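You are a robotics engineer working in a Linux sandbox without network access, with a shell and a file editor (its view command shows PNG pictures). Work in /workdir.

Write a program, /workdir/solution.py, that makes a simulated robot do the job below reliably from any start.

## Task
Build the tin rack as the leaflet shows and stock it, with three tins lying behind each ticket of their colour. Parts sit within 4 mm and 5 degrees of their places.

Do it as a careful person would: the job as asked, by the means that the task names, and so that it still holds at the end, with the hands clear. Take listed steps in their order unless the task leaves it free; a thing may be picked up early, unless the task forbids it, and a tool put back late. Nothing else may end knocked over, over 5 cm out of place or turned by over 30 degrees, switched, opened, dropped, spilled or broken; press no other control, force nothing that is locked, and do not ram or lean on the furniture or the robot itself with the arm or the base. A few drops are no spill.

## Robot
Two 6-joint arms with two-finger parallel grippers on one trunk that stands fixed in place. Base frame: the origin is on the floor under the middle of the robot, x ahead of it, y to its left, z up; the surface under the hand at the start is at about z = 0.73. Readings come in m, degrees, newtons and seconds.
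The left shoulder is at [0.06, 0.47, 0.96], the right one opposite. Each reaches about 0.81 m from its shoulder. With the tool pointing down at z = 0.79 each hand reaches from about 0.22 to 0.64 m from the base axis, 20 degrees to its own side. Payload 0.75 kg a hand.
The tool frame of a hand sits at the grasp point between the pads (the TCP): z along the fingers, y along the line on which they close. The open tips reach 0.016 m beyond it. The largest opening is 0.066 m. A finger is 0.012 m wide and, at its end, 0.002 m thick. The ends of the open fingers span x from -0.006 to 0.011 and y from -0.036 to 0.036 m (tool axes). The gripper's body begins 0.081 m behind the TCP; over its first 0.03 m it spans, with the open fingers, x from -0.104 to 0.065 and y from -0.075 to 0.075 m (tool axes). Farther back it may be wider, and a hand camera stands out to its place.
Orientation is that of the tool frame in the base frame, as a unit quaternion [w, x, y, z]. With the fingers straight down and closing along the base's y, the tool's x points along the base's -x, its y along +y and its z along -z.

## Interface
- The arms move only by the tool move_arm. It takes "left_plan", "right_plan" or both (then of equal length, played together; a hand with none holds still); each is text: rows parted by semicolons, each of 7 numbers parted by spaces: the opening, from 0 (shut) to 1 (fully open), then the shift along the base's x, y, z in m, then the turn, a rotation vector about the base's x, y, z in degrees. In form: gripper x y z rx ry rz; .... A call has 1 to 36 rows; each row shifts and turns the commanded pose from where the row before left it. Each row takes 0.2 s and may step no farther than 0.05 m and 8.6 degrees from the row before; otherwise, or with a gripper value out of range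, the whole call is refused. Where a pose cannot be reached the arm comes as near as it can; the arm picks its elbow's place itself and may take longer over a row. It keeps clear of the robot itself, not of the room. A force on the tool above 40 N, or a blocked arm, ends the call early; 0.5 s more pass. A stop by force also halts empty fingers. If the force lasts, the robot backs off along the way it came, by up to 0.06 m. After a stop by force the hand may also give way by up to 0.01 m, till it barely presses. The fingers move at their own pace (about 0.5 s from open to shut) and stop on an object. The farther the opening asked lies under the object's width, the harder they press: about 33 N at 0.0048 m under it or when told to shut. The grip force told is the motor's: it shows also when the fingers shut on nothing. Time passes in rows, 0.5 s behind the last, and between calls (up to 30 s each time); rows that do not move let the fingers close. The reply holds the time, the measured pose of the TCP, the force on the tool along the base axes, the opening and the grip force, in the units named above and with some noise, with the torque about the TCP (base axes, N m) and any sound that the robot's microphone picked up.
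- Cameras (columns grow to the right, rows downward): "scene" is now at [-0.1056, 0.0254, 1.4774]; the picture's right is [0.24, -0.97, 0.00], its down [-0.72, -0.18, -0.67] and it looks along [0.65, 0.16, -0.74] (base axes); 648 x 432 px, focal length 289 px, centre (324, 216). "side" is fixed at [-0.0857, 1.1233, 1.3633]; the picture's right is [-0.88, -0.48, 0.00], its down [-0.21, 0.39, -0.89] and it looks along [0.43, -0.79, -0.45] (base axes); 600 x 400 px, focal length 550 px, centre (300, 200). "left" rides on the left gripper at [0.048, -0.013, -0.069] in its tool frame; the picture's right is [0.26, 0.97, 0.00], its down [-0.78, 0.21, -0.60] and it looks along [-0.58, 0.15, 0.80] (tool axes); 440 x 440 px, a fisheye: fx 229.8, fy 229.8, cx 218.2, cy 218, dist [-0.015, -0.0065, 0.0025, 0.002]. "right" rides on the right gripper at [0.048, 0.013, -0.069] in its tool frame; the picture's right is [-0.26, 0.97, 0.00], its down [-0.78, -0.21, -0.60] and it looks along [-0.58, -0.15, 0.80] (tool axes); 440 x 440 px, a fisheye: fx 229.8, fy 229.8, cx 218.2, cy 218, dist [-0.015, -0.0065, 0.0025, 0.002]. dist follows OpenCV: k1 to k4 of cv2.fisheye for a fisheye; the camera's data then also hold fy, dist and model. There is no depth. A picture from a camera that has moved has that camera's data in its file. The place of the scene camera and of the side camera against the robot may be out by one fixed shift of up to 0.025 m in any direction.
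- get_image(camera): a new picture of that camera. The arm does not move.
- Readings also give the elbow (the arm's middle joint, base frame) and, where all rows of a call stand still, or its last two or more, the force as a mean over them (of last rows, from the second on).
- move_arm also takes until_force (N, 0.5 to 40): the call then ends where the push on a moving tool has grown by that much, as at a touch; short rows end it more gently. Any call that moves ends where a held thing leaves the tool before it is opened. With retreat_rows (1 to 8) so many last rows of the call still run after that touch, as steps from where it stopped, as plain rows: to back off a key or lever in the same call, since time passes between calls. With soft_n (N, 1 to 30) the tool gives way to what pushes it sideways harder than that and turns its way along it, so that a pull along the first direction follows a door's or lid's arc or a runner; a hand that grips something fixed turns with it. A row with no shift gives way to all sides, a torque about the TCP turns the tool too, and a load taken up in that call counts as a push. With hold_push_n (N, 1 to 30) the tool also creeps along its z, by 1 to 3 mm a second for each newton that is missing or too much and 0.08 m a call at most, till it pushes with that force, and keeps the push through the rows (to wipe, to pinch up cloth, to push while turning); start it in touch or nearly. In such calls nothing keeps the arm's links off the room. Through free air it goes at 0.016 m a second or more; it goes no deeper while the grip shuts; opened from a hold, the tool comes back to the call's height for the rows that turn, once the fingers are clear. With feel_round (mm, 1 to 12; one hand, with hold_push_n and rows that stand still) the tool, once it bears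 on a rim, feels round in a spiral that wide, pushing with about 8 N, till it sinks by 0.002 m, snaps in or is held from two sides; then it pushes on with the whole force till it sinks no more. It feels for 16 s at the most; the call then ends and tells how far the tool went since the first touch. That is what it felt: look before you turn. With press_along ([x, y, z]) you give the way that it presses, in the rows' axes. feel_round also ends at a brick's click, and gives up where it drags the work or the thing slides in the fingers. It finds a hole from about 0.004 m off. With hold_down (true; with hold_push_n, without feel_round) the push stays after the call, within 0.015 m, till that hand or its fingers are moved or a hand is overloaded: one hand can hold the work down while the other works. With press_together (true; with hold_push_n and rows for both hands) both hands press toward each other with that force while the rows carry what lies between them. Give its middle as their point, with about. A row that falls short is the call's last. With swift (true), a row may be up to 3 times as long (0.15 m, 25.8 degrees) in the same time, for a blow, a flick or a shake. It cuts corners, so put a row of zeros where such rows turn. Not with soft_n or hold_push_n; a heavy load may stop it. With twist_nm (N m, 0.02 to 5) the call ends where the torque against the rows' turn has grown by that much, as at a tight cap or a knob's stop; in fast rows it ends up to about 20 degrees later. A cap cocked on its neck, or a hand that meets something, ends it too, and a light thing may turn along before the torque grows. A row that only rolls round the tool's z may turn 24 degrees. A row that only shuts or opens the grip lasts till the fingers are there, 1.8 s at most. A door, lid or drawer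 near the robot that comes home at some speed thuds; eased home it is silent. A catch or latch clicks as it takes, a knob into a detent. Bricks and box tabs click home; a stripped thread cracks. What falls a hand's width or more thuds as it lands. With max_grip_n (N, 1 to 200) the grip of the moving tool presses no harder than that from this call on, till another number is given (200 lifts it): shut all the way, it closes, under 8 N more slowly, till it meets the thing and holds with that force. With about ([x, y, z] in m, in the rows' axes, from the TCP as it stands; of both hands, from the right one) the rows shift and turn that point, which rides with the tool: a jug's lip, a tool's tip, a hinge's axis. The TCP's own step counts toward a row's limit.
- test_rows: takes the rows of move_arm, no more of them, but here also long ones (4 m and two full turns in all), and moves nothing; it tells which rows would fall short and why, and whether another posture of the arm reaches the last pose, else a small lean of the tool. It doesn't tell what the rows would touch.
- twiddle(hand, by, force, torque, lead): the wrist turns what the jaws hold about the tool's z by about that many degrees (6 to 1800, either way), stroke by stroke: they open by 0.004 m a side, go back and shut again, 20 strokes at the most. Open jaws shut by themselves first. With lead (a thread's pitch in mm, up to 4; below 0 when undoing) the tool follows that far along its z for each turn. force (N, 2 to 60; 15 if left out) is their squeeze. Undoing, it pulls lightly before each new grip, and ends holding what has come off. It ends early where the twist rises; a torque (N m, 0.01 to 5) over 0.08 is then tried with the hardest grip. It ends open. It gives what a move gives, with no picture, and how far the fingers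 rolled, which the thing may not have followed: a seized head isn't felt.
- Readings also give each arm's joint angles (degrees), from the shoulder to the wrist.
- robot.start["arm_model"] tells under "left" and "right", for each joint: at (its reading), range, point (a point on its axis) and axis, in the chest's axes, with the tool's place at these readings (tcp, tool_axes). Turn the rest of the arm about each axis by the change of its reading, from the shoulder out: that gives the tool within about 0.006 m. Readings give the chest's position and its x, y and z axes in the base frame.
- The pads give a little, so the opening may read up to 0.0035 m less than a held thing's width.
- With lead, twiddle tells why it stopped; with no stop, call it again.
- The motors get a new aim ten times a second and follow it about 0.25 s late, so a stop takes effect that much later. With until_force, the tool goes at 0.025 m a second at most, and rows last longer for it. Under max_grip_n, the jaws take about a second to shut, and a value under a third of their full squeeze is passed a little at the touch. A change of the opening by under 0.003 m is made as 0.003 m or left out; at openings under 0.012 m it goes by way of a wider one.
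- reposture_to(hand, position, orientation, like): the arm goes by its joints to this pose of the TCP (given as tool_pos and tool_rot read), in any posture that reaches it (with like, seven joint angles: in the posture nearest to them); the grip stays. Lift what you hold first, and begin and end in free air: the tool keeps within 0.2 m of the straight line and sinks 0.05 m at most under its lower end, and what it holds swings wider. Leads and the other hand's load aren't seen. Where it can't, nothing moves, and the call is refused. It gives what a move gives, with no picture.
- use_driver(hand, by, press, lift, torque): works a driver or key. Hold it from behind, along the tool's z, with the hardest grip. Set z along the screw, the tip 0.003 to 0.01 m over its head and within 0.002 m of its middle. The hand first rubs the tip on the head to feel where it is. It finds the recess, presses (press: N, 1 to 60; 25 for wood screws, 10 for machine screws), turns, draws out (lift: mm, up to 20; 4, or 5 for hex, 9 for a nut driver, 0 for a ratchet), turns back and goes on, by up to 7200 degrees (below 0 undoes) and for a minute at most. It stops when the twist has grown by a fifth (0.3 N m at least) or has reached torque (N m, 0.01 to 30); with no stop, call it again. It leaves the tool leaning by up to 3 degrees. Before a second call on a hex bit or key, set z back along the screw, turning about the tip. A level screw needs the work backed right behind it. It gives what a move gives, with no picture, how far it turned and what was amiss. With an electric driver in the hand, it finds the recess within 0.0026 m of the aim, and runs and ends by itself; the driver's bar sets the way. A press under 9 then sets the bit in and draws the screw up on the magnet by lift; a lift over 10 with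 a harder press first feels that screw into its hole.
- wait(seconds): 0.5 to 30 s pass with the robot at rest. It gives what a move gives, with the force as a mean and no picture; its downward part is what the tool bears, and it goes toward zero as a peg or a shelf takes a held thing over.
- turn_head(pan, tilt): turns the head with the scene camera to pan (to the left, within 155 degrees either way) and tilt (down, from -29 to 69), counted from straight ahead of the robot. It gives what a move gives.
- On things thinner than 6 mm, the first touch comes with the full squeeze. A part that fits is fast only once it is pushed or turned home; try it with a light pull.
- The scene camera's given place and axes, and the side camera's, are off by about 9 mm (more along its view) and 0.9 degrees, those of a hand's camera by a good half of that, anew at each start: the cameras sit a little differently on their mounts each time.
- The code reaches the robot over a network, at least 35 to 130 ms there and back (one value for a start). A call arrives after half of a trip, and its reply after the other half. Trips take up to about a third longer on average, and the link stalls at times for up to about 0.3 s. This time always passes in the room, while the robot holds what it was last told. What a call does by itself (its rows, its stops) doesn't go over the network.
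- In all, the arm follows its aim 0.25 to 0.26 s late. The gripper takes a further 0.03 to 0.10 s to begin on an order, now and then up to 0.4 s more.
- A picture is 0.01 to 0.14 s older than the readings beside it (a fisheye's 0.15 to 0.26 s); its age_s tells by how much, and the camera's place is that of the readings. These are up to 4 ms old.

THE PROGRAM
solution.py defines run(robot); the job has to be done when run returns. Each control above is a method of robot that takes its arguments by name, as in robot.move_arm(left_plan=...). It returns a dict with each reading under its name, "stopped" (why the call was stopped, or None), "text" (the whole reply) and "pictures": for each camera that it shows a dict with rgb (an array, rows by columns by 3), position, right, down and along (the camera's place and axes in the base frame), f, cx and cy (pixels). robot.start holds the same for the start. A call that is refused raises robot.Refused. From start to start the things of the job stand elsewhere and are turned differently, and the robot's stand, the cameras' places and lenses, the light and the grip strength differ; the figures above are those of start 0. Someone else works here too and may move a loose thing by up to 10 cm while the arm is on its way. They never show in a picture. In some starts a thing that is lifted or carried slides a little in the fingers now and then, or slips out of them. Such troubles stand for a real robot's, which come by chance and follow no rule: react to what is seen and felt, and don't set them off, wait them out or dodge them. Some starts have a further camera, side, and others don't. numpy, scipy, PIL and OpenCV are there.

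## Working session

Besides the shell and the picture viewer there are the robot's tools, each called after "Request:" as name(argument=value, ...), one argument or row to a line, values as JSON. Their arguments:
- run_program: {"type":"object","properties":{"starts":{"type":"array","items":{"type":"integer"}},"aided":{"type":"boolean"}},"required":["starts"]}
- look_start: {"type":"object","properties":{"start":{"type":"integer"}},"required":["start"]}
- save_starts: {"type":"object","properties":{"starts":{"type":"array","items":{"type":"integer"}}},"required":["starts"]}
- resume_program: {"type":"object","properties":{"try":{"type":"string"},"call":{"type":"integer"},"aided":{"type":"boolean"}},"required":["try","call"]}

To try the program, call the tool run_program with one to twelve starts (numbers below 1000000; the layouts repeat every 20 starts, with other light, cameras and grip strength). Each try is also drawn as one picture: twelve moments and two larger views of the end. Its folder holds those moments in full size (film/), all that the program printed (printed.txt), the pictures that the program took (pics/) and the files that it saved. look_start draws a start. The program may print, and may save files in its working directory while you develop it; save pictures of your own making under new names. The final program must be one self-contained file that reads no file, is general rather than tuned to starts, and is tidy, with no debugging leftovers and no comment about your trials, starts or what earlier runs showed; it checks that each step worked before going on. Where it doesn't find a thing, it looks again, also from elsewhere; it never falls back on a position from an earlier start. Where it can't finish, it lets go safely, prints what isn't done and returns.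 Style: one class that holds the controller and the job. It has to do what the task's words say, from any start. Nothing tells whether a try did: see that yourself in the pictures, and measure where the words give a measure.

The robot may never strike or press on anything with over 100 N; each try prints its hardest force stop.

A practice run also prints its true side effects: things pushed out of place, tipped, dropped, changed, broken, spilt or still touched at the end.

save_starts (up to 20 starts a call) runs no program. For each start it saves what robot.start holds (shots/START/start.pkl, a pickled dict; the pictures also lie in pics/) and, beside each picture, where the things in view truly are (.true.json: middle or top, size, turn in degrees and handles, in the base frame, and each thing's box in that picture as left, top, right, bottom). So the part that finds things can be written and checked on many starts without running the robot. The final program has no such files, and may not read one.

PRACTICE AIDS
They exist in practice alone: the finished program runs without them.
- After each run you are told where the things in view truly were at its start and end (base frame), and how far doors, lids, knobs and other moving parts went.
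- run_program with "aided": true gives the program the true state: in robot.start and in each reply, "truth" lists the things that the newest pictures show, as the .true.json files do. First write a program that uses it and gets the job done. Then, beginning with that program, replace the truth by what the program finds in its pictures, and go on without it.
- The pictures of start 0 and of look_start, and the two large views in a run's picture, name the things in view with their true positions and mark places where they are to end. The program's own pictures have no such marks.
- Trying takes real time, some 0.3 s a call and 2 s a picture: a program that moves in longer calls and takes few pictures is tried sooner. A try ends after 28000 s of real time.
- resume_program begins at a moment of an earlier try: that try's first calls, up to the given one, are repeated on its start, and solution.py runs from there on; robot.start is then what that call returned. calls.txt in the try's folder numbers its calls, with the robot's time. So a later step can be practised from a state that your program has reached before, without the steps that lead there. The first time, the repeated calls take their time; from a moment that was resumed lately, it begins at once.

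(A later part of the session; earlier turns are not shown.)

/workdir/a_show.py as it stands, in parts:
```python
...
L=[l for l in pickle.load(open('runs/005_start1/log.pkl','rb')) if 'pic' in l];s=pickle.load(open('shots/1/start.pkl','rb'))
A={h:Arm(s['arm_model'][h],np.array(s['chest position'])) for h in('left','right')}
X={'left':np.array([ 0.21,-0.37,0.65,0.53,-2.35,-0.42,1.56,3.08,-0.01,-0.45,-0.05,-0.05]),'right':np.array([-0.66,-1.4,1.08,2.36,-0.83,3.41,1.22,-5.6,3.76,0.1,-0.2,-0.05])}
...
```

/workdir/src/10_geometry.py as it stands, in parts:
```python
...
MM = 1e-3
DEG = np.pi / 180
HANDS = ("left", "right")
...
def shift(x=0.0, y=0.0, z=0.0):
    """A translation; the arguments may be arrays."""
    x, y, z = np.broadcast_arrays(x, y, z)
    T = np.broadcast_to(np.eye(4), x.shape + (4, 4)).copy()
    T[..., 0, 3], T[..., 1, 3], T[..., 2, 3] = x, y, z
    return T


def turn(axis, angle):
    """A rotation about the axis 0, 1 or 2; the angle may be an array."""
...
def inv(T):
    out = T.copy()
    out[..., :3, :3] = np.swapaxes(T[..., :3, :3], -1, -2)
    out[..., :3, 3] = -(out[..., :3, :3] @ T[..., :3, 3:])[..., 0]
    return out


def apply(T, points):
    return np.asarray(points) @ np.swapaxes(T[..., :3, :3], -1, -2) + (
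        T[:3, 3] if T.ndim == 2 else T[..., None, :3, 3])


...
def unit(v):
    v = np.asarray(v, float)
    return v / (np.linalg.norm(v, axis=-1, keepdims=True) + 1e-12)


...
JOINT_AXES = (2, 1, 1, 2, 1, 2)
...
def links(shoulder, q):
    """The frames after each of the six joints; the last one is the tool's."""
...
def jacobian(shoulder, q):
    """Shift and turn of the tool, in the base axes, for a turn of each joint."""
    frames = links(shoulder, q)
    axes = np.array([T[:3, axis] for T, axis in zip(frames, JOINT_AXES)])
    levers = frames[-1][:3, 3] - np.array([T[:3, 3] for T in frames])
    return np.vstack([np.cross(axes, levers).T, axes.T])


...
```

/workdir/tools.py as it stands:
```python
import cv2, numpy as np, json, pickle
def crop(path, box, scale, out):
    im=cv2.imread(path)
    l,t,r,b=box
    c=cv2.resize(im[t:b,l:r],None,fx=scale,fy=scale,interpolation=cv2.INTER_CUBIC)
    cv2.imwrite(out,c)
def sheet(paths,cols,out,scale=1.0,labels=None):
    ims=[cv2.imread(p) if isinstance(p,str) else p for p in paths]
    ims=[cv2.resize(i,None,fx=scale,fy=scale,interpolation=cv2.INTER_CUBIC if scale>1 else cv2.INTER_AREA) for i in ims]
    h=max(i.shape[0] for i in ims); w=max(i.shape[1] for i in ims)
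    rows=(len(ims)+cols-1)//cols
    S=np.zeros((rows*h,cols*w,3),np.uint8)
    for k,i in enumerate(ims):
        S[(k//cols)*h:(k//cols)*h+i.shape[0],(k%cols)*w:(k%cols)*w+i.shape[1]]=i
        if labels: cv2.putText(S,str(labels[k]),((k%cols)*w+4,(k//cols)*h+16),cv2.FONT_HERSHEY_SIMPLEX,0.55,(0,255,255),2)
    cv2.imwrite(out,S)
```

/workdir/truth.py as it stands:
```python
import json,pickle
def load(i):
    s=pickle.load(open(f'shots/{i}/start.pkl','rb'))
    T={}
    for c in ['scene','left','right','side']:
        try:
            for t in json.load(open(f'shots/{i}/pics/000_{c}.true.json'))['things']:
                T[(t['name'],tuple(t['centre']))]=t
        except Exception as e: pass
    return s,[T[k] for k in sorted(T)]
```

View /workdir/v/a.png

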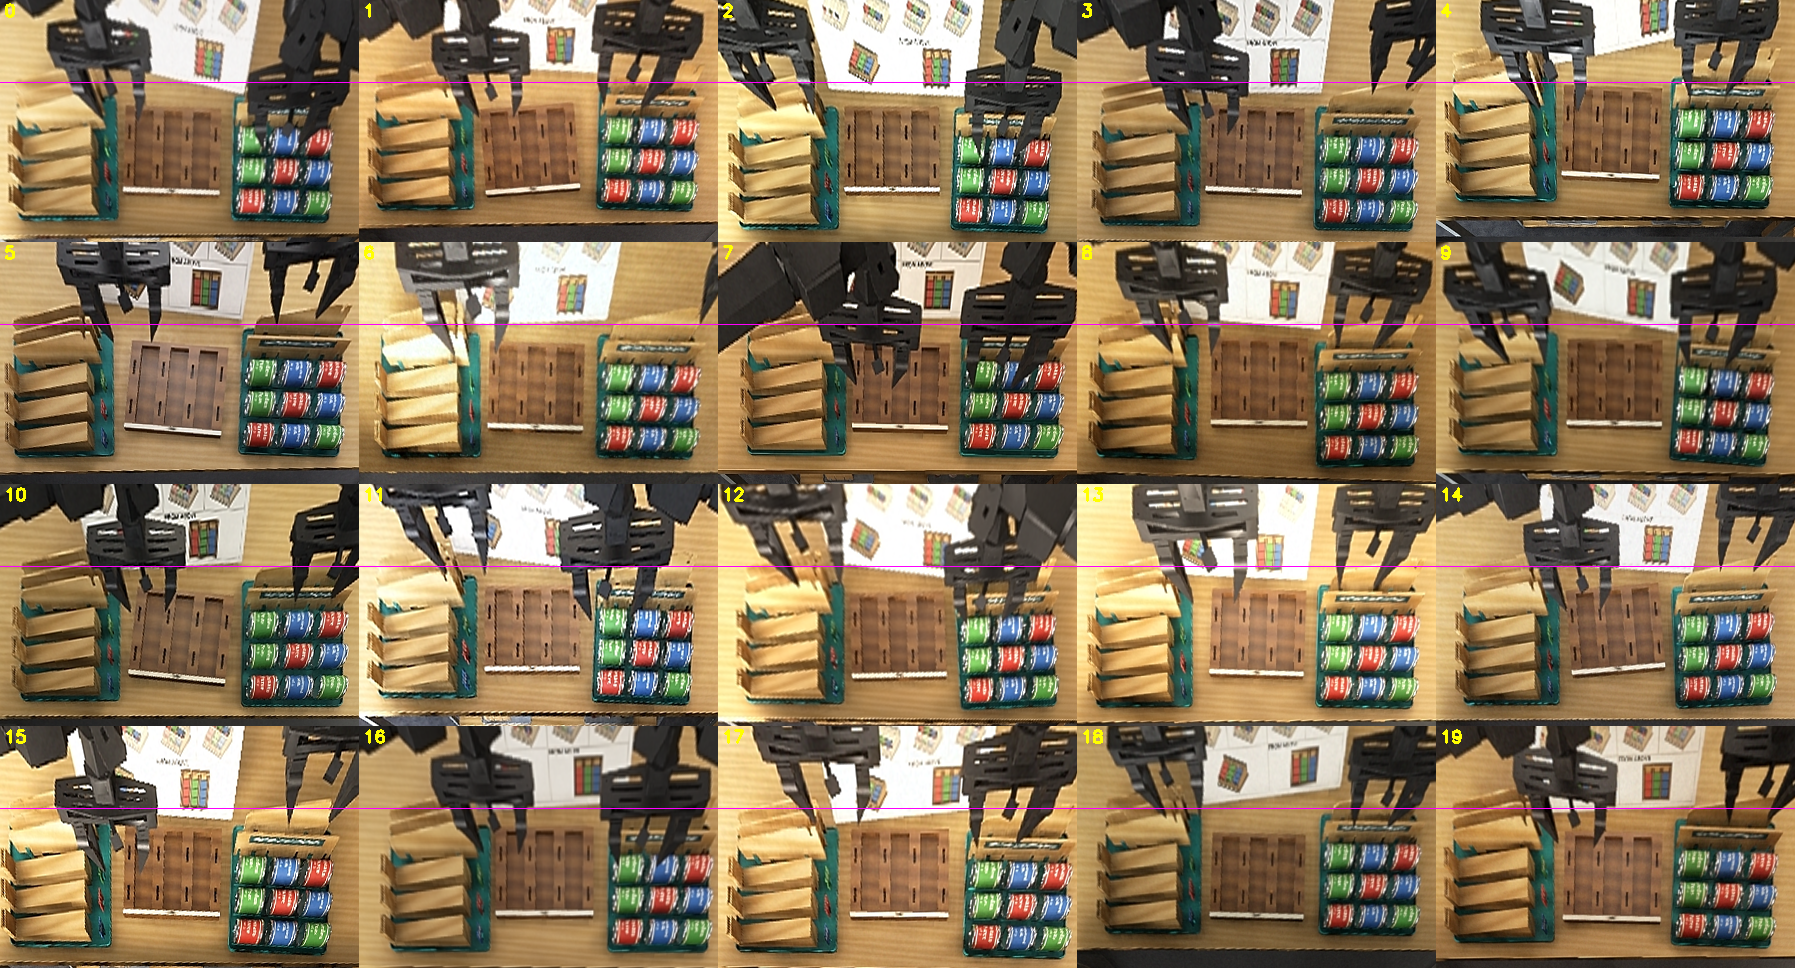

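```bash
cd /workdir && df -h . | tail -1 && cat > src/20_shapes.py <<'E'


# ---------------------------------------------------------------- shapes
# Sizes are in mm. A part's x runs along it, its z up, and the fingers close along its y.

PLANES = 14
TABLE = 0.73
TRAY_FLOOR = 4
BASE_TOP = 16
POCKET_DEPTH = 10
TAB_DEPTH = 10
TICKET_DEPTH = 18
LANES = {"red": 81, "green": 0, "blue": -81}
SLOTS = (121.5, 40.5, -40.5, -121.5)
TIN_RADIUS = 26.6


def edge(a, b, face1, face2, dark=0, smooth=0, group=-1):
    """An edge from a to b; the faces are vectors across its two sides.

    dark is 1 where face 1 is the darker one and -1 where face 2 is. A smooth edge
    shows only as an outline. Edges of one group share their error in a picture.
    """
    return np.r_[np.r_[a, b, face1, face2] * MM, dark, smooth, group]


def extruded(outline, half):
    return [(x, y, z) for x, z in outline for y in (-half, half)]


def cuboid(xs, ys, zs):
    return [(x, y, z) for x in xs for y in ys for z in zs]


def prism_edges(outline, half):
    """The edges of an outline in x and z that is drawn out along y."""
    outline = np.array(outline, float)
    after = np.roll(outline, -1, 0)
    sense = np.sign(np.sum(outline[:, 0] * after[:, 1] - outline[:, 1] * after[:, 0]))
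    edges = []
    for z, a, b in zip(np.roll(outline, 1, 0), outline, after):
        dx, dz = unit(b - a) * 8 * sense
        for y in (-half, half):
            edges.append(edge((a[0], y, a[1]), (b[0], y, b[1]), (-dz, 0, dx), (0, -2 * y, 0)))
        edges.append(edge((a[0], -half, a[1]), (a[0], half, a[1]),
                          np.insert(b - a, 1, 0), np.insert(z - a, 1, 0)))
    return edges


def marking(corners, dark=0):
    """The edges of a rectangle that is painted on a face or sunk into it."""
    c = np.array(corners, float)
    edges = []
    for i in range(4):
        across = c[i - 1] - c[i]
        edges.append(edge(c[i], c[(i + 1) % 4], unit(across) * min(8, np.linalg.norm(across)),
                          -8 * unit(across), dark))
    return edges


def rectangle(x0, x1, y0, y1, z):
    return [(x0, y0, z), (x1, y0, z), (x1, y1, z), (x0, y1, z)]


def patch(xs, ys, zs, colour, count=8):
    """Points on a grid that have one colour."""
    axes = [np.unique(np.linspace(v[0], v[-1], count)) for v in (xs, ys, zs)]
    return [(p, colour) for p in cuboid(*axes)]


def make_shape(edges, solids, colours=(), spacing=12, **facts):
    """Edges to see, convex solids that hide and collide, and points on their skin."""
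    planes, skin = [], []
    for corners in solids:
        hull = ConvexHull(np.array(corners, float))
        faces = np.unique(hull.equations.round(6), axis=0) * [1, 1, 1, MM]
        planes.append(np.resize(faces, (PLANES, 4)))
        for a, b, c in hull.points[hull.simplices]:
            n = int(max(np.linalg.norm(v) for v in (a - b, b - c, c - a)) / spacing) + 1
            i, j = np.triu_indices(n + 1)
            skin.append(a + np.outer(i / n, b - a) + np.outer(1 - j / n, c - a))
    skin = np.vstack([np.vstack(solids)] + skin)
    first = np.unique(np.round(skin / spacing), axis=0, return_index=True)[1]
    skin = skin[np.union1d(first, np.arange(sum(map(len, solids))))]
    edges = np.array(edges).reshape(-1, 15)
    edges[:, 14] = np.where(edges[:, 14] < 0, np.arange(len(edges)), edges[:, 14])
    return SimpleNamespace(
        edges=edges, planes=np.array(planes), skin=skin * MM,
        bounds=np.array([(np.min(s, 0), np.max(s, 0)) for s in solids], float) * MM,
        spots=np.array([p for p, _ in colours], float).reshape(-1, 3) * MM,
        colours=[c for _, c in colours], **facts)


def ramp_top(x):
    return 16.8 + (x + 95.5) * 0.1803


def divider_top(x):
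    return np.interp(x, (-106.7, -94.7, 76.5), (40.1, 52.1, 85.7))


def base_shape():
    outline = [(-123.7, 0), (120, 0), (120, BASE_TOP), (-123.7, BASE_TOP)]
    edges = prism_edges(outline, 135)
    edges.append(edge((-112.4, -135, BASE_TOP), (-112.4, 135, BASE_TOP), (8, 0, 0), (-8, 0, 0), 1))
    for y in LANES.values():
        edges += marking(rectangle(-108, 108, y - 25.5, y + 25.5, BASE_TOP))
    for y in SLOTS:
        for x in (-65, 45):
            edges += marking(rectangle(x - 20.5, x + 20.5, y - 3.3, y + 3.3, BASE_TOP), 1)
    colours = (patch((-100, 110), (-125, 125), (BASE_TOP,), "brown")
               + patch((-118,), (-125, 125), (BASE_TOP,), "white", 24)
               + patch((-140,), (-125, 125), (0,), "wood", 12)
               + patch((-100, 110), (-146,), (0,), "wood") + patch((-100, 110), (146,), (0,), "wood"))
    return make_shape(edges, [extruded(outline, 135)], colours, 40)


def tray_shape(x, y):
    edges = []
    for z, inset in ((9, 0), (0, 2)):
        corners = np.array(rectangle(inset - x, x - inset, inset - y, y - inset, z), float)
        for i in range(4):
            a, b = corners[i], corners[(i + 1) % 4]
            along, inward = 16 * unit(b - a), 8 * unit(corners[i - 1] - a)
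            edges.append(edge(a + along, b - along, inward, (0, 0, 9 - 2 * z), 1, 1))
    colours = patch((8 - x, x - 8), (8 - y, y - 8), (TRAY_FLOOR,), "teal", 16)
    for side in (-1, 1):
        colours += patch((-x, x), (side * (y + 12),), (0,), "wood", 12)
    colours += patch((-x - 12,), (-y, y), (0,), "wood", 12)
    return make_shape(edges, [cuboid((2 - x, x - 2), (2 - y, y - 2), (0, TRAY_FLOOR))], colours, 60)


def leaflet_shape():
    half, top = 210, (110, 275)
    sheet = [(0, -half, 0), (0, half, 0), (top[0], half, top[1]), (top[0], -half, top[1])]
    colours = [((top[0] * s, y, top[1] * s), "white")
               for s in (0.04, 0.1, 0.3, 0.5) for y in np.linspace(12 - half, half - 12, 16)]
    colours += patch((-15,), (-half, half), (0,), "wood", 24)
    for side in (-1, 1):
        colours += patch((0, 40), (side * (half + 20),), (0,), "wood", 6)
    return make_shape(marking(sheet, -1), [extruded([(0, 0), top, (top[0] + 60, 0)], half)], colours, 80)


def ramp_shape():
    wedge = [(-95.5, ramp_top(-95.5)), (107.5, ramp_top(107.5)), (107.5, 2.7)]
    lip = [(-107.5, 2.7), (-107.5, 58), (-95.5, 58)]
    edges = prism_edges(lip + wedge, 25) + marking(rectangle(-102.9, -100.1, -20.5, 20.5, 54), 1)
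    solids = [extruded(wedge + [(-95.5, 2.7)], 25), extruded(lip + [(-95.5, 2.7)], 25)]
    colours = [((x, y, ramp_top(x)), "wood") for x in np.linspace(-80, 100, 8) for y in (-17, 17)]
    return make_shape(edges, solids, colours, width=50, opening=66, middle=(12.5, 0, 20), weight=2.2)


def divider_shape():
    front = [(-106.7, 0), (-106.7, 40.1), (-94.7, 52.1), (76.5, 85.7), (92.8, 85.7), (95.75, 80.7)]
    floor = [(95.75, 67.7), (102.45, 67.7)]
    back = [(102.45, 80.7), (105.4, 85.7), (116.3, 85.7), (116.3, 0)]
    tabs = [[(x + 20, 0), (x + 20, 1 - TAB_DEPTH), (x - 20, 1 - TAB_DEPTH), (x - 20, 0)] for x in (45, -65)]
    pieces = [front + [(95.75, 0)], floor + [(90, 0), (108, 0)], back + [(102.45, 0)]] + tabs
    colours = [((x, 0, divider_top(x)), "wood") for x in np.linspace(-90, 85, 10)]
    return make_shape(prism_edges(front + floor + back + tabs[0] + tabs[1], 3),
                      [extruded(p, 3) for p in pieces], colours,
                      width=6, opening=22, middle=(15, 0, 35), weight=0.6)


def header_shape():
    outline, half = [(133.5, 0), (133.5, 56.5), (-133.5, 56.5), (-133.5, 0)], 3.33
    for x in SLOTS[::-1]:
        outline += [(x - 5.5, 0), (x - half, 6), (x - half, 17.5), (x + half, 17.5), (x + half, 6), (x + 5.5, 0)]
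    label = [(-100, -3.2, 35.8), (100, -3.2, 35.8), (100, -3.2, 53), (-100, -3.2, 53)]
    solids = [cuboid((-133.5, 133.5), (-3, 3), (17.5, 56.5))]
    solids += [cuboid(xs, (-3, 3), (0, 30))
               for xs in ((-133.5, -127), (-116, -46), (-35, 35), (46, 116), (127, 133.5))]
    return make_shape(prism_edges(outline, 3) + marking(label, 1), solids,
                      patch((-120, 120), (-3.2,), (26,), "wood", 10),
                      width=6, opening=22, middle=(0, 0, 29), weight=0.5)


def ticket_shape():
    outline = [(-20, 36), (-20, 5), (-17, 0), (17, 0), (20, 5), (20, 36)]
    colours = sum((patch((-14, 14), (y,), (15, 21), "label", 3) for y in (-1.1, 1.1)), [])
    return make_shape(prism_edges(outline, 1), [extruded(outline, 1)], colours, 8,
                      width=2, opening=18, middle=(0, 0, 18), weight=0.03)


def tin_shape():
    angles = np.arange(24) * 15 * DEG
    ring = np.c_[0 * angles, np.cos(angles), np.sin(angles)] * TIN_RADIUS
    x = np.array([1.0, 0, 0])
    edges = []
    for z, a, b in zip(np.roll(ring, 1, 0), ring, np.roll(ring, -1, 0)):
        edges.append(edge(a - 30 * x, a + 30 * x, b - a, z - a, smooth=1, group=len(edges)))
        for k, end in enumerate((-x, x)):
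            edges.append(edge(a + 34.8 * end, b + 34.8 * end, -8 * end, -0.3 * a, group=1 + 3 * k))
            edges.append(edge(a + 24 * end, b + 24 * end, -8 * end, 3 * end, 1, group=2 + 3 * k))
            edges.append(edge(a + 27 * end, b + 27 * end, 3.5 * end, -3 * end, 1, group=3 + 3 * k))
    colours = [(a + s * x, "label") for a in ring[::2] for s in (-21, -12, 0, 12, 21)]
    return make_shape(edges, [np.vstack([ring[::2] - 34.8 * x, ring[::2] + 34.8 * x])], colours,
                      width=53, opening=66, middle=(0, 0, 0), weight=1.7)


def finger_shape(side):
    corners = [(x, side * y, z) for z, xs, thick in ((16, (-3, 9), 2.5), (-45, (-24, 30), 30), (-81, (-19, 24), 30))
               for x in xs for y in (0, thick)]
    return make_shape([], [corners], spacing=7)


def palm_shape():
    return make_shape([], [cuboid((-20, 25), (-75, 75), (-97, -76)), cuboid((-104, -55), (-25, 25), (-130, -90)),
                           cuboid((-55, 28), (-30, 30), (-135, -97)), cuboid((-28, 28), (-30, 30), (-225, -135))],
                      spacing=16)


SHAPES = {
    "base": base_shape(), "leaflet": leaflet_shape(),
    "parts tray": tray_shape(175, 140.5), "tins tray": tray_shape(170, 138),
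    "ramp": ramp_shape(), "divider": divider_shape(), "header": header_shape(),
    "ticket": ticket_shape(), "tin": tin_shape(),
}
FINGERS = {side: finger_shape(side) for side in (-1, 1)}
PALM = palm_shape()
LENS = make_shape([], [cuboid((-12, 12), (-12, 12), (-14, 9)), cuboid((-30, 5), (-10, 10), (-40, -14))], spacing=10)
FOREARM_LINK = make_shape([], [cuboid((-27, 27), (-32, 32), (-25, 300))], spacing=40)
UPPER_LINK = make_shape([], [cuboid((-25, 45), (-45, 45), (-30, 325))], spacing=60)
PLATFORM = make_shape([], [cuboid((-300, 210), (-700, 700), (0, 860))], spacing=900)


def at(x, y, z, yaw=0):
    return shift(x * MM, y * MM, z * MM) @ turn(2, yaw * DEG)


# What each tray holds, and where.
KIT = {
    "parts tray": [("ramp", at(78 * i - 138, 22.5, TRAY_FLOOR, -90)) for i in range(3)]
    + [("ticket", at(78 * i - 138, -117.5, TRAY_FLOOR)) for i in range(3)]
    + [("divider", at(36 * i + 79.3, 5.8, TRAY_FLOOR + TAB_DEPTH, -90)) for i in range(3)],
    "tins tray": [("tin", at(84 * i - 130, 90 * j, TRAY_FLOOR + 27, -90)) for i in range(3) for j in (1, 0, -1)]
    + [("header", at(106.7, 0, TRAY_FLOOR, -90)), ("divider", at(154.7, 5.1, TRAY_FLOOR + TAB_DEPTH, -90))],
}
E
cat > src/30_vision.py <<'E'


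# ---------------------------------------------------------------- pictures

DIRECTIONS = 12


def make_view(picture, camera):
    image = cv2.GaussianBlur(picture["rgb"].astype(np.float32), (0, 0), 0.6)
    centre, dist = np.array([picture["cx"], picture["cy"]]), picture.get("dist")
    rows, columns = np.mgrid[:image.shape[0], :image.shape[1]]
    usable = np.zeros(image.shape[:2], bool)
    usable[4:-4, 4:-4] = True
    if dist is not None:
        usable &= np.hypot(columns - centre[0], rows - centre[1]) < picture["f"]
    return SimpleNamespace(camera=camera, image=image, usable=usable, focal=picture["f"],
                           centre=centre, dist=dist, maps={})


def camera_pose(picture):
    T = shift(*picture["position"])
    T[:3, :3] = Rotation.from_matrix(np.c_[picture["right"], picture["down"], picture["along"]]).as_matrix()
    return T


def project(view, points):
    """The pixels of points in the camera's frame."""
    if view.dist is None:
        return points[..., :2] / np.maximum(points[..., 2:], 1e-3) * view.focal + view.centre
    radius = np.hypot(points[..., 0], points[..., 1]) + 1e-12
    angle = np.arctan2(radius, points[..., 2])
    scale = view.focal * angle * np.polyval([*view.dist[::-1], 1], angle ** 2) / radius
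    return points[..., :2] * scale[..., None] + view.centre


def pixel_index(view, pixels):
    height, width = view.usable.shape
    index = np.rint(pixels).astype(int)
    return np.clip(index[..., 1], 0, height - 1), np.clip(index[..., 0], 0, width - 1)


def placed_planes(shape, T):
    return shape.planes @ inv(T)


def hidden(eye, points, planes, growth):
    """Which points lie behind one of the convex solids, each grown by its amount."""
    at_eye = planes[..., :3] @ eye + planes[..., 3] - growth[:, None]
    at_point = (points @ planes[..., :3].reshape(-1, 3).T).reshape(len(points), *at_eye.shape)
    at_point += planes[..., 3] - growth[:, None]
    i, j = np.nonzero(~((at_point > 0) & (at_eye > 0)).any(2))
    a, b = at_eye[j], at_point[i, j]
    crossing = a / np.where(a == b, 1e-12, a - b)
    through = np.where(a > 0, crossing, 0).max(1) < np.where(b > 0, crossing, 1).min(1)
    return np.bincount(i[through], minlength=len(points)) > 0


def edge_samples(view, shape, T, step):
    """Points along the edges that would show of a shape at pose T in the camera's frame."""
    E = shape.edges
    a, middle, b = (project(view, apply(T, E[:, :3] + s * (E[:, 3:6] - E[:, :3]))) for s in (0, 0.5, 1))
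    length = np.linalg.norm(a - middle, axis=1) + np.linalg.norm(b - middle, axis=1)
    count = np.minimum(length / step + np.arange(len(E)) * 0.618 % 1, 200 / step).astype(int)
    which = np.repeat(np.arange(len(E)), count)
    share = (np.arange(len(which)) - np.repeat(np.cumsum(count) - count, count) + 1) / (count[which] + 1)
    E = E[which]
    along = E[:, 3:6] - E[:, :3]
    points = E[:, :3] + along * share[:, None]
    pixels = project(view, apply(T, points))
    tangent = unit(project(view, apply(T, points + 0.01 * along)) - pixels)
    normals = np.c_[-tangent[:, 1], tangent[:, 0]]
    w1, w2 = (np.sum((project(view, apply(T, points + E[:, k:k + 3])) - pixels) * normals, 1) for k in (6, 9))
    keep = np.where(w1 * w2 > 0, np.maximum(abs(w1), abs(w2)) > 1.5,
                    (np.minimum(abs(w1), abs(w2)) > 2.2) & (E[:, 13] == 0))
    keep &= view.usable[pixel_index(view, pixels)]
    return points[keep], normals[keep], (-E[:, 12] * np.sign(w1))[keep], E[keep, 14].astype(int)


def find_edges(view, pixels, normals, polarity, reach, spread):
    """How far along its normal each sample's edge lies in the picture, and how clear it is."""
    offsets = np.arange(-reach - 1, reach + 1.01, 0.5)
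    tangents = np.c_[normals[:, 1], -normals[:, 0]]
    profile = 0
    for side in (-1.3, 0, 1.3):
        grid = ((pixels + side * tangents)[:, None] + normals[:, None] * offsets[:, None]).astype(np.float32)
        profile = profile + cv2.remap(view.image, grid[..., 0], grid[..., 1], cv2.INTER_CUBIC,
                                      borderMode=cv2.BORDER_REPLICATE) / 3
    slope = profile[:, 2:] - profile[:, :-2]
    size = np.linalg.norm(slope, axis=2) / (profile.mean((1, 2))[:, None] + 30)
    allowed = slope.sum(2) * polarity[:, None] >= 0
    inner = size[:, 1:-1]
    peak = (inner >= size[:, :-2]) & (inner > size[:, 2:]) & allowed[:, 1:-1] & (inner > 0.03)
    clear = peak * inner / (inner + 0.08)
    best = (clear * np.exp(-0.5 * (offsets[2:-2] / spread) ** 2)).argmax(1)
    rows = np.arange(len(best))
    before, top, after = (size[rows, best + k] for k in range(3))
    fraction = np.clip(0.5 * (before - after) / np.minimum(before - 2 * top + after, -1e-9), -0.5, 0.5)
    return offsets[best + 2] + 0.5 * fraction, clear[rows, best]


def edge_maps(view, blur):
    """For each direction, how near an edge of that direction is to each pixel."""
    if not view.maps:
        light = np.log(cv2.GaussianBlur(view.image, (0, 0), 0.7) + 25)
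        gx, gy = (cv2.Sobel(light, cv2.CV_32F, *order, scale=1 / 8) for order in ((1, 0), (0, 1)))
        xx, yy, xy = (gx * gx).sum(2), (gy * gy).sum(2), (gx * gy).sum(2)
        strength = (xx + yy) / (xx + yy + 0.05 ** 2) * view.usable
        doubled = np.arctan2(2 * xy, xx - yy)
        view.maps[0] = [(strength * np.exp(4 * (np.cos(doubled - 2 * np.pi * k / DIRECTIONS) - 1))).astype(np.float32)
                        for k in range(DIRECTIONS)]
    if blur not in view.maps:
        kernel = np.ones((2 * int(0.7 * blur) + 1,) * 2, np.uint8)
        soft = [cv2.GaussianBlur(cv2.dilate(m, kernel), (0, 0), 0.6 * blur) for m in view.maps[0]]
        view.maps[blur] = np.array(soft)
    return view.maps[blur]


def direction_index(normals):
    return np.rint(np.arctan2(normals[:, 1], normals[:, 0]) / np.pi * DIRECTIONS).astype(int) % DIRECTIONS


def colour_maps(image, wood):
    """How well each pixel fits each colour, given the colour of the table's wood."""
    balanced = image * (np.array([0.70, 0.54, 0.33]) / wood) ** 0.6 / np.max(wood) ** 0.4 * 0.87
    hue, saturation, value = cv2.split(cv2.cvtColor(balanced.astype(np.float32), cv2.COLOR_RGB2HSV))

    def tinted(middle, width):
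        away = (hue - middle + 180) % 360 - 180
        return np.exp(-(away / width) ** 4) * np.clip(4 * saturation - 0.6, 0, 1) * np.clip(12 * value - 0.8, 0, 1)

    maps = {"red": tinted(358, 17), "green": tinted(105, 38), "teal": tinted(172, 22), "blue": tinted(222, 26)}
    light = np.clip((value - 0.48) / 0.14, 0, 1)
    maps["wood"] = tinted(37, 16) * light
    maps["brown"] = tinted(22, 14) * (1 - light * np.clip((hue - 24) / 6, 0, 1))
    maps["white"] = np.clip((0.36 - saturation) / 0.15, 0, 1) * light
    maps["label"] = np.maximum.reduce([maps[colour] for colour in LANES])
    return maps
E
cat src/10*.py src/20*.py src/30*.py > lib.py && python - <<'E'
import time;t=time.time()
from lib import *
print(time.time()-t,{k:(len(s.edges),len(s.planes),len(s.skin)) for k,s in SHAPES.items()},[len(s.skin) for s in (FINGERS[1],PALM,LENS,FOREARM_LINK,UPPER_LINK)])
from truth import load
from tools import sheet
ims=[]
for i in (0,2,6,7,13,16,18,11):
    s,T=load(i);v=make_view(s['pictures']['scene'],'scene');C=camera_pose(s['pictures']['scene'])
    P=np.array(cuboid(np.linspace(.3,.7,20),np.linspace(-.4,.4,30),[.73]));c=v.image[pixel_index(v,project(v,apply(inv(C),P)))]
    ok=(c[:,0]>c[:,1]*1.08)&(c[:,1]>c[:,2]*1.15)&(c[:,1]>0.68*c[:,0]);wood=np.median(c[ok],0);print(i,wood,ok.mean().round(2))
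    M=colour_maps(v.image,wood);col=dict(red=(0,0,255),green=(0,255,0),teal=(200,200,0),blue=(255,0,0),wood=(100,200,230),brown=(120,30,120),white=(255,255,255))
    im=np.clip(sum(M[k][...,None]*np.array(c) for k,c in col.items()),0,255).astype(np.uint8)
    u=project(v,apply(inv(C),[[0.55,0.05,0.75]]))[0].astype(int);ims.append(im[max(u[1]-110,0):u[1]+130,max(u[0]-220,0):u[0]+220])
sheet(ims,4,'v/a.png')
E
python - <<'E'
from shapes0 import *
from tools import *
L=pickle.load(open('runs/003_start1/log.pkl','rb'));C=pickle.load(open('fit_cams.pkl','rb'))
def cam(k):
    c=Cam(L[k]['pic']);c.T=C[k];return c
def rot(k): return cv2.rotate(cv2.cvtColor(L[k]['pic']['rgb'],cv2.COLOR_RGB2BGR),cv2.ROTATE_180)
def tri(obs):
    A=0;b=0
    for k,u in obs:
        c=cam(k);d=c.T[:3,:3]@c.ray([439-u[0],439-u[1]]);M=np.eye(3)-np.outer(d,d);A=A+M;b=b+M@c.T[:3,3]
    return np.linalg.solve(A,b)
sheet([rot(k) for k in (0,27,25,38)],2,'v/b.png',1.6)
E
```

```text
/dev/vda        252G  1.6G   80G   2% /
0.7635452747344971 {'base': (57, 1, 53), 'leaflet': (4, 1, 65), 'parts tray': (8, 1, 39), 'tins tray': (8, 1, 39), 'ramp': (22, 2, 309), 'divider': (60, 5, 174), 'header': (88, 6, 166), 'ticket': (18, 1, 32), 'tin': (168, 1, 130)} [270, 296, 64, 82, 40]
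0 [138.96039  108.33539   70.861595] 0.6
2 [157.62805  125.902145  80.818596] 0.6
6 [165.54308 125.41753  79.91733] 0.6
7 [142.11244 103.8953   66.30194] 0.58
13 [199.21979 151.61499  97.88973] 0.63
16 [133.61171 102.91566  67.234  ] 0.62
18 [125.5187    98.47449   60.790794] 0.64
11 [184.22627  145.03847   98.380554] 0.63
```

View /workdir/v/a.png

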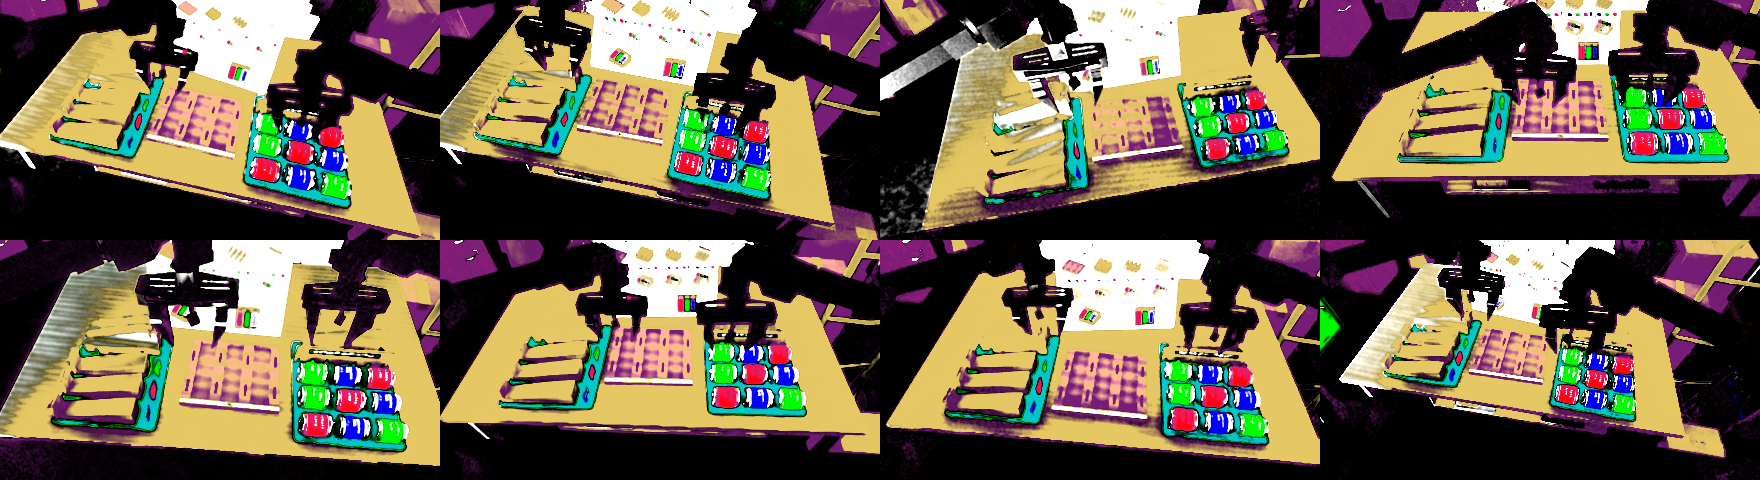

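```bash
cd /workdir && cat > a_joint.py <<'E'
from lib import *
import pickle,sys
np.set_printoptions(linewidth=200,suppress=True,precision=2)
L=[l for l in pickle.load(open('runs/005_start1/log.pkl','rb')) if 'cmd' in l and not l['tag'].startswith('!')]
for h in HANDS:
  D=[l for l in L if l['h']==h];sh=np.array([0.06,0.47 if h=='left' else -0.47,0.96])
  for j in range(6):
    A=[];b=[]
    for l in D:
        d=(l['q']-l['q0'])[j]/DEG
        if abs(d)<0.1: continue
        J=jacobian(sh,l['q']);F=links(sh,l['q']);ax=F[j][:3,JOINT_AXES[j]]
        com=apply(F[5],[-0.01,0,-0.11]);tau=np.cross(com-F[j][:3,3],[0,0,-1])@ax
        load=2.2 if 0.045<l['state'][h+'_finger_gap']<0.055 else 0
        s=np.sign(d);A.append([s*(abs(d)>=1.5),s*(abs(d)<1.5),1,tau,-J[2,j]*load]);b.append((l['cmd']-l['q'])[j]/DEG)
    A=np.array(A);b=np.array(b);x=np.linalg.solve(A.T@A+1e-4*np.eye(5),A.T@b);r=b-A@x
    print(h,j+1,len(b),x,'tau range',A[:,3].min().round(2),A[:,3].max().round(2),'rms big %.2f small %.2f'%(r[A[:,0]!=0].std(),r[A[:,1]!=0].std() if A[:,1].any() else 0))
E
python a_joint.py
```

```text
left 1 24 [ 0.39  0.29 -0.1   0.    0.  ] tau range 0.0 0.0 rms big 0.07 small 0.07
left 2 37 [ 0.7   0.71  0.37 -3.3  -0.37] tau range 0.28 0.51 rms big 0.17 small 0.14
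left 3 40 [ 0.45  0.32 -0.14 -0.79 -0.  ] tau range 0.14 0.3 rms big 0.20 small 0.13
left 4 34 [  0.42   0.05   0.04 -17.64   3.79] tau range -0.03 0.01 rms big 0.14 small 0.14
left 5 44 [ 0.18  0.02 -0.18  3.6   1.05] tau range -0.01 0.01 rms big 0.21 small 0.12
left 6 27 [ 0.52  0.22 -0.19 -5.54  0.  ] tau range -0.0 0.0 rms big 0.18 small 0.25
right 1 12 [ 0.24  0.36 -0.    0.    0.  ] tau range 0.0 0.0 rms big 0.12 small 0.00
right 2 12 [ 0.79  0.    0.38 -3.24  0.  ] tau range 0.43 0.57 rms big 0.20 small 0.00
right 3 12 [ 0.57  0.53  0.64 -3.79  0.  ] tau range 0.27 0.32 rms big 0.19 small 0.00
right 4 12 [ 0.39  0.    0.08 -5.34  0.  ] tau range -0.06 0.01 rms big 0.29 small 0.00
right 5 12 [ 0.13 -0.14 -0.   -3.24  0.  ] tau range -0.06 0.04 rms big 0.16 small 0.00
right 6 12 [ 0.58  0.   -0.02  0.01  0.  ] tau range -0.0 -0.0 rms big 0.34 small 0.00
```

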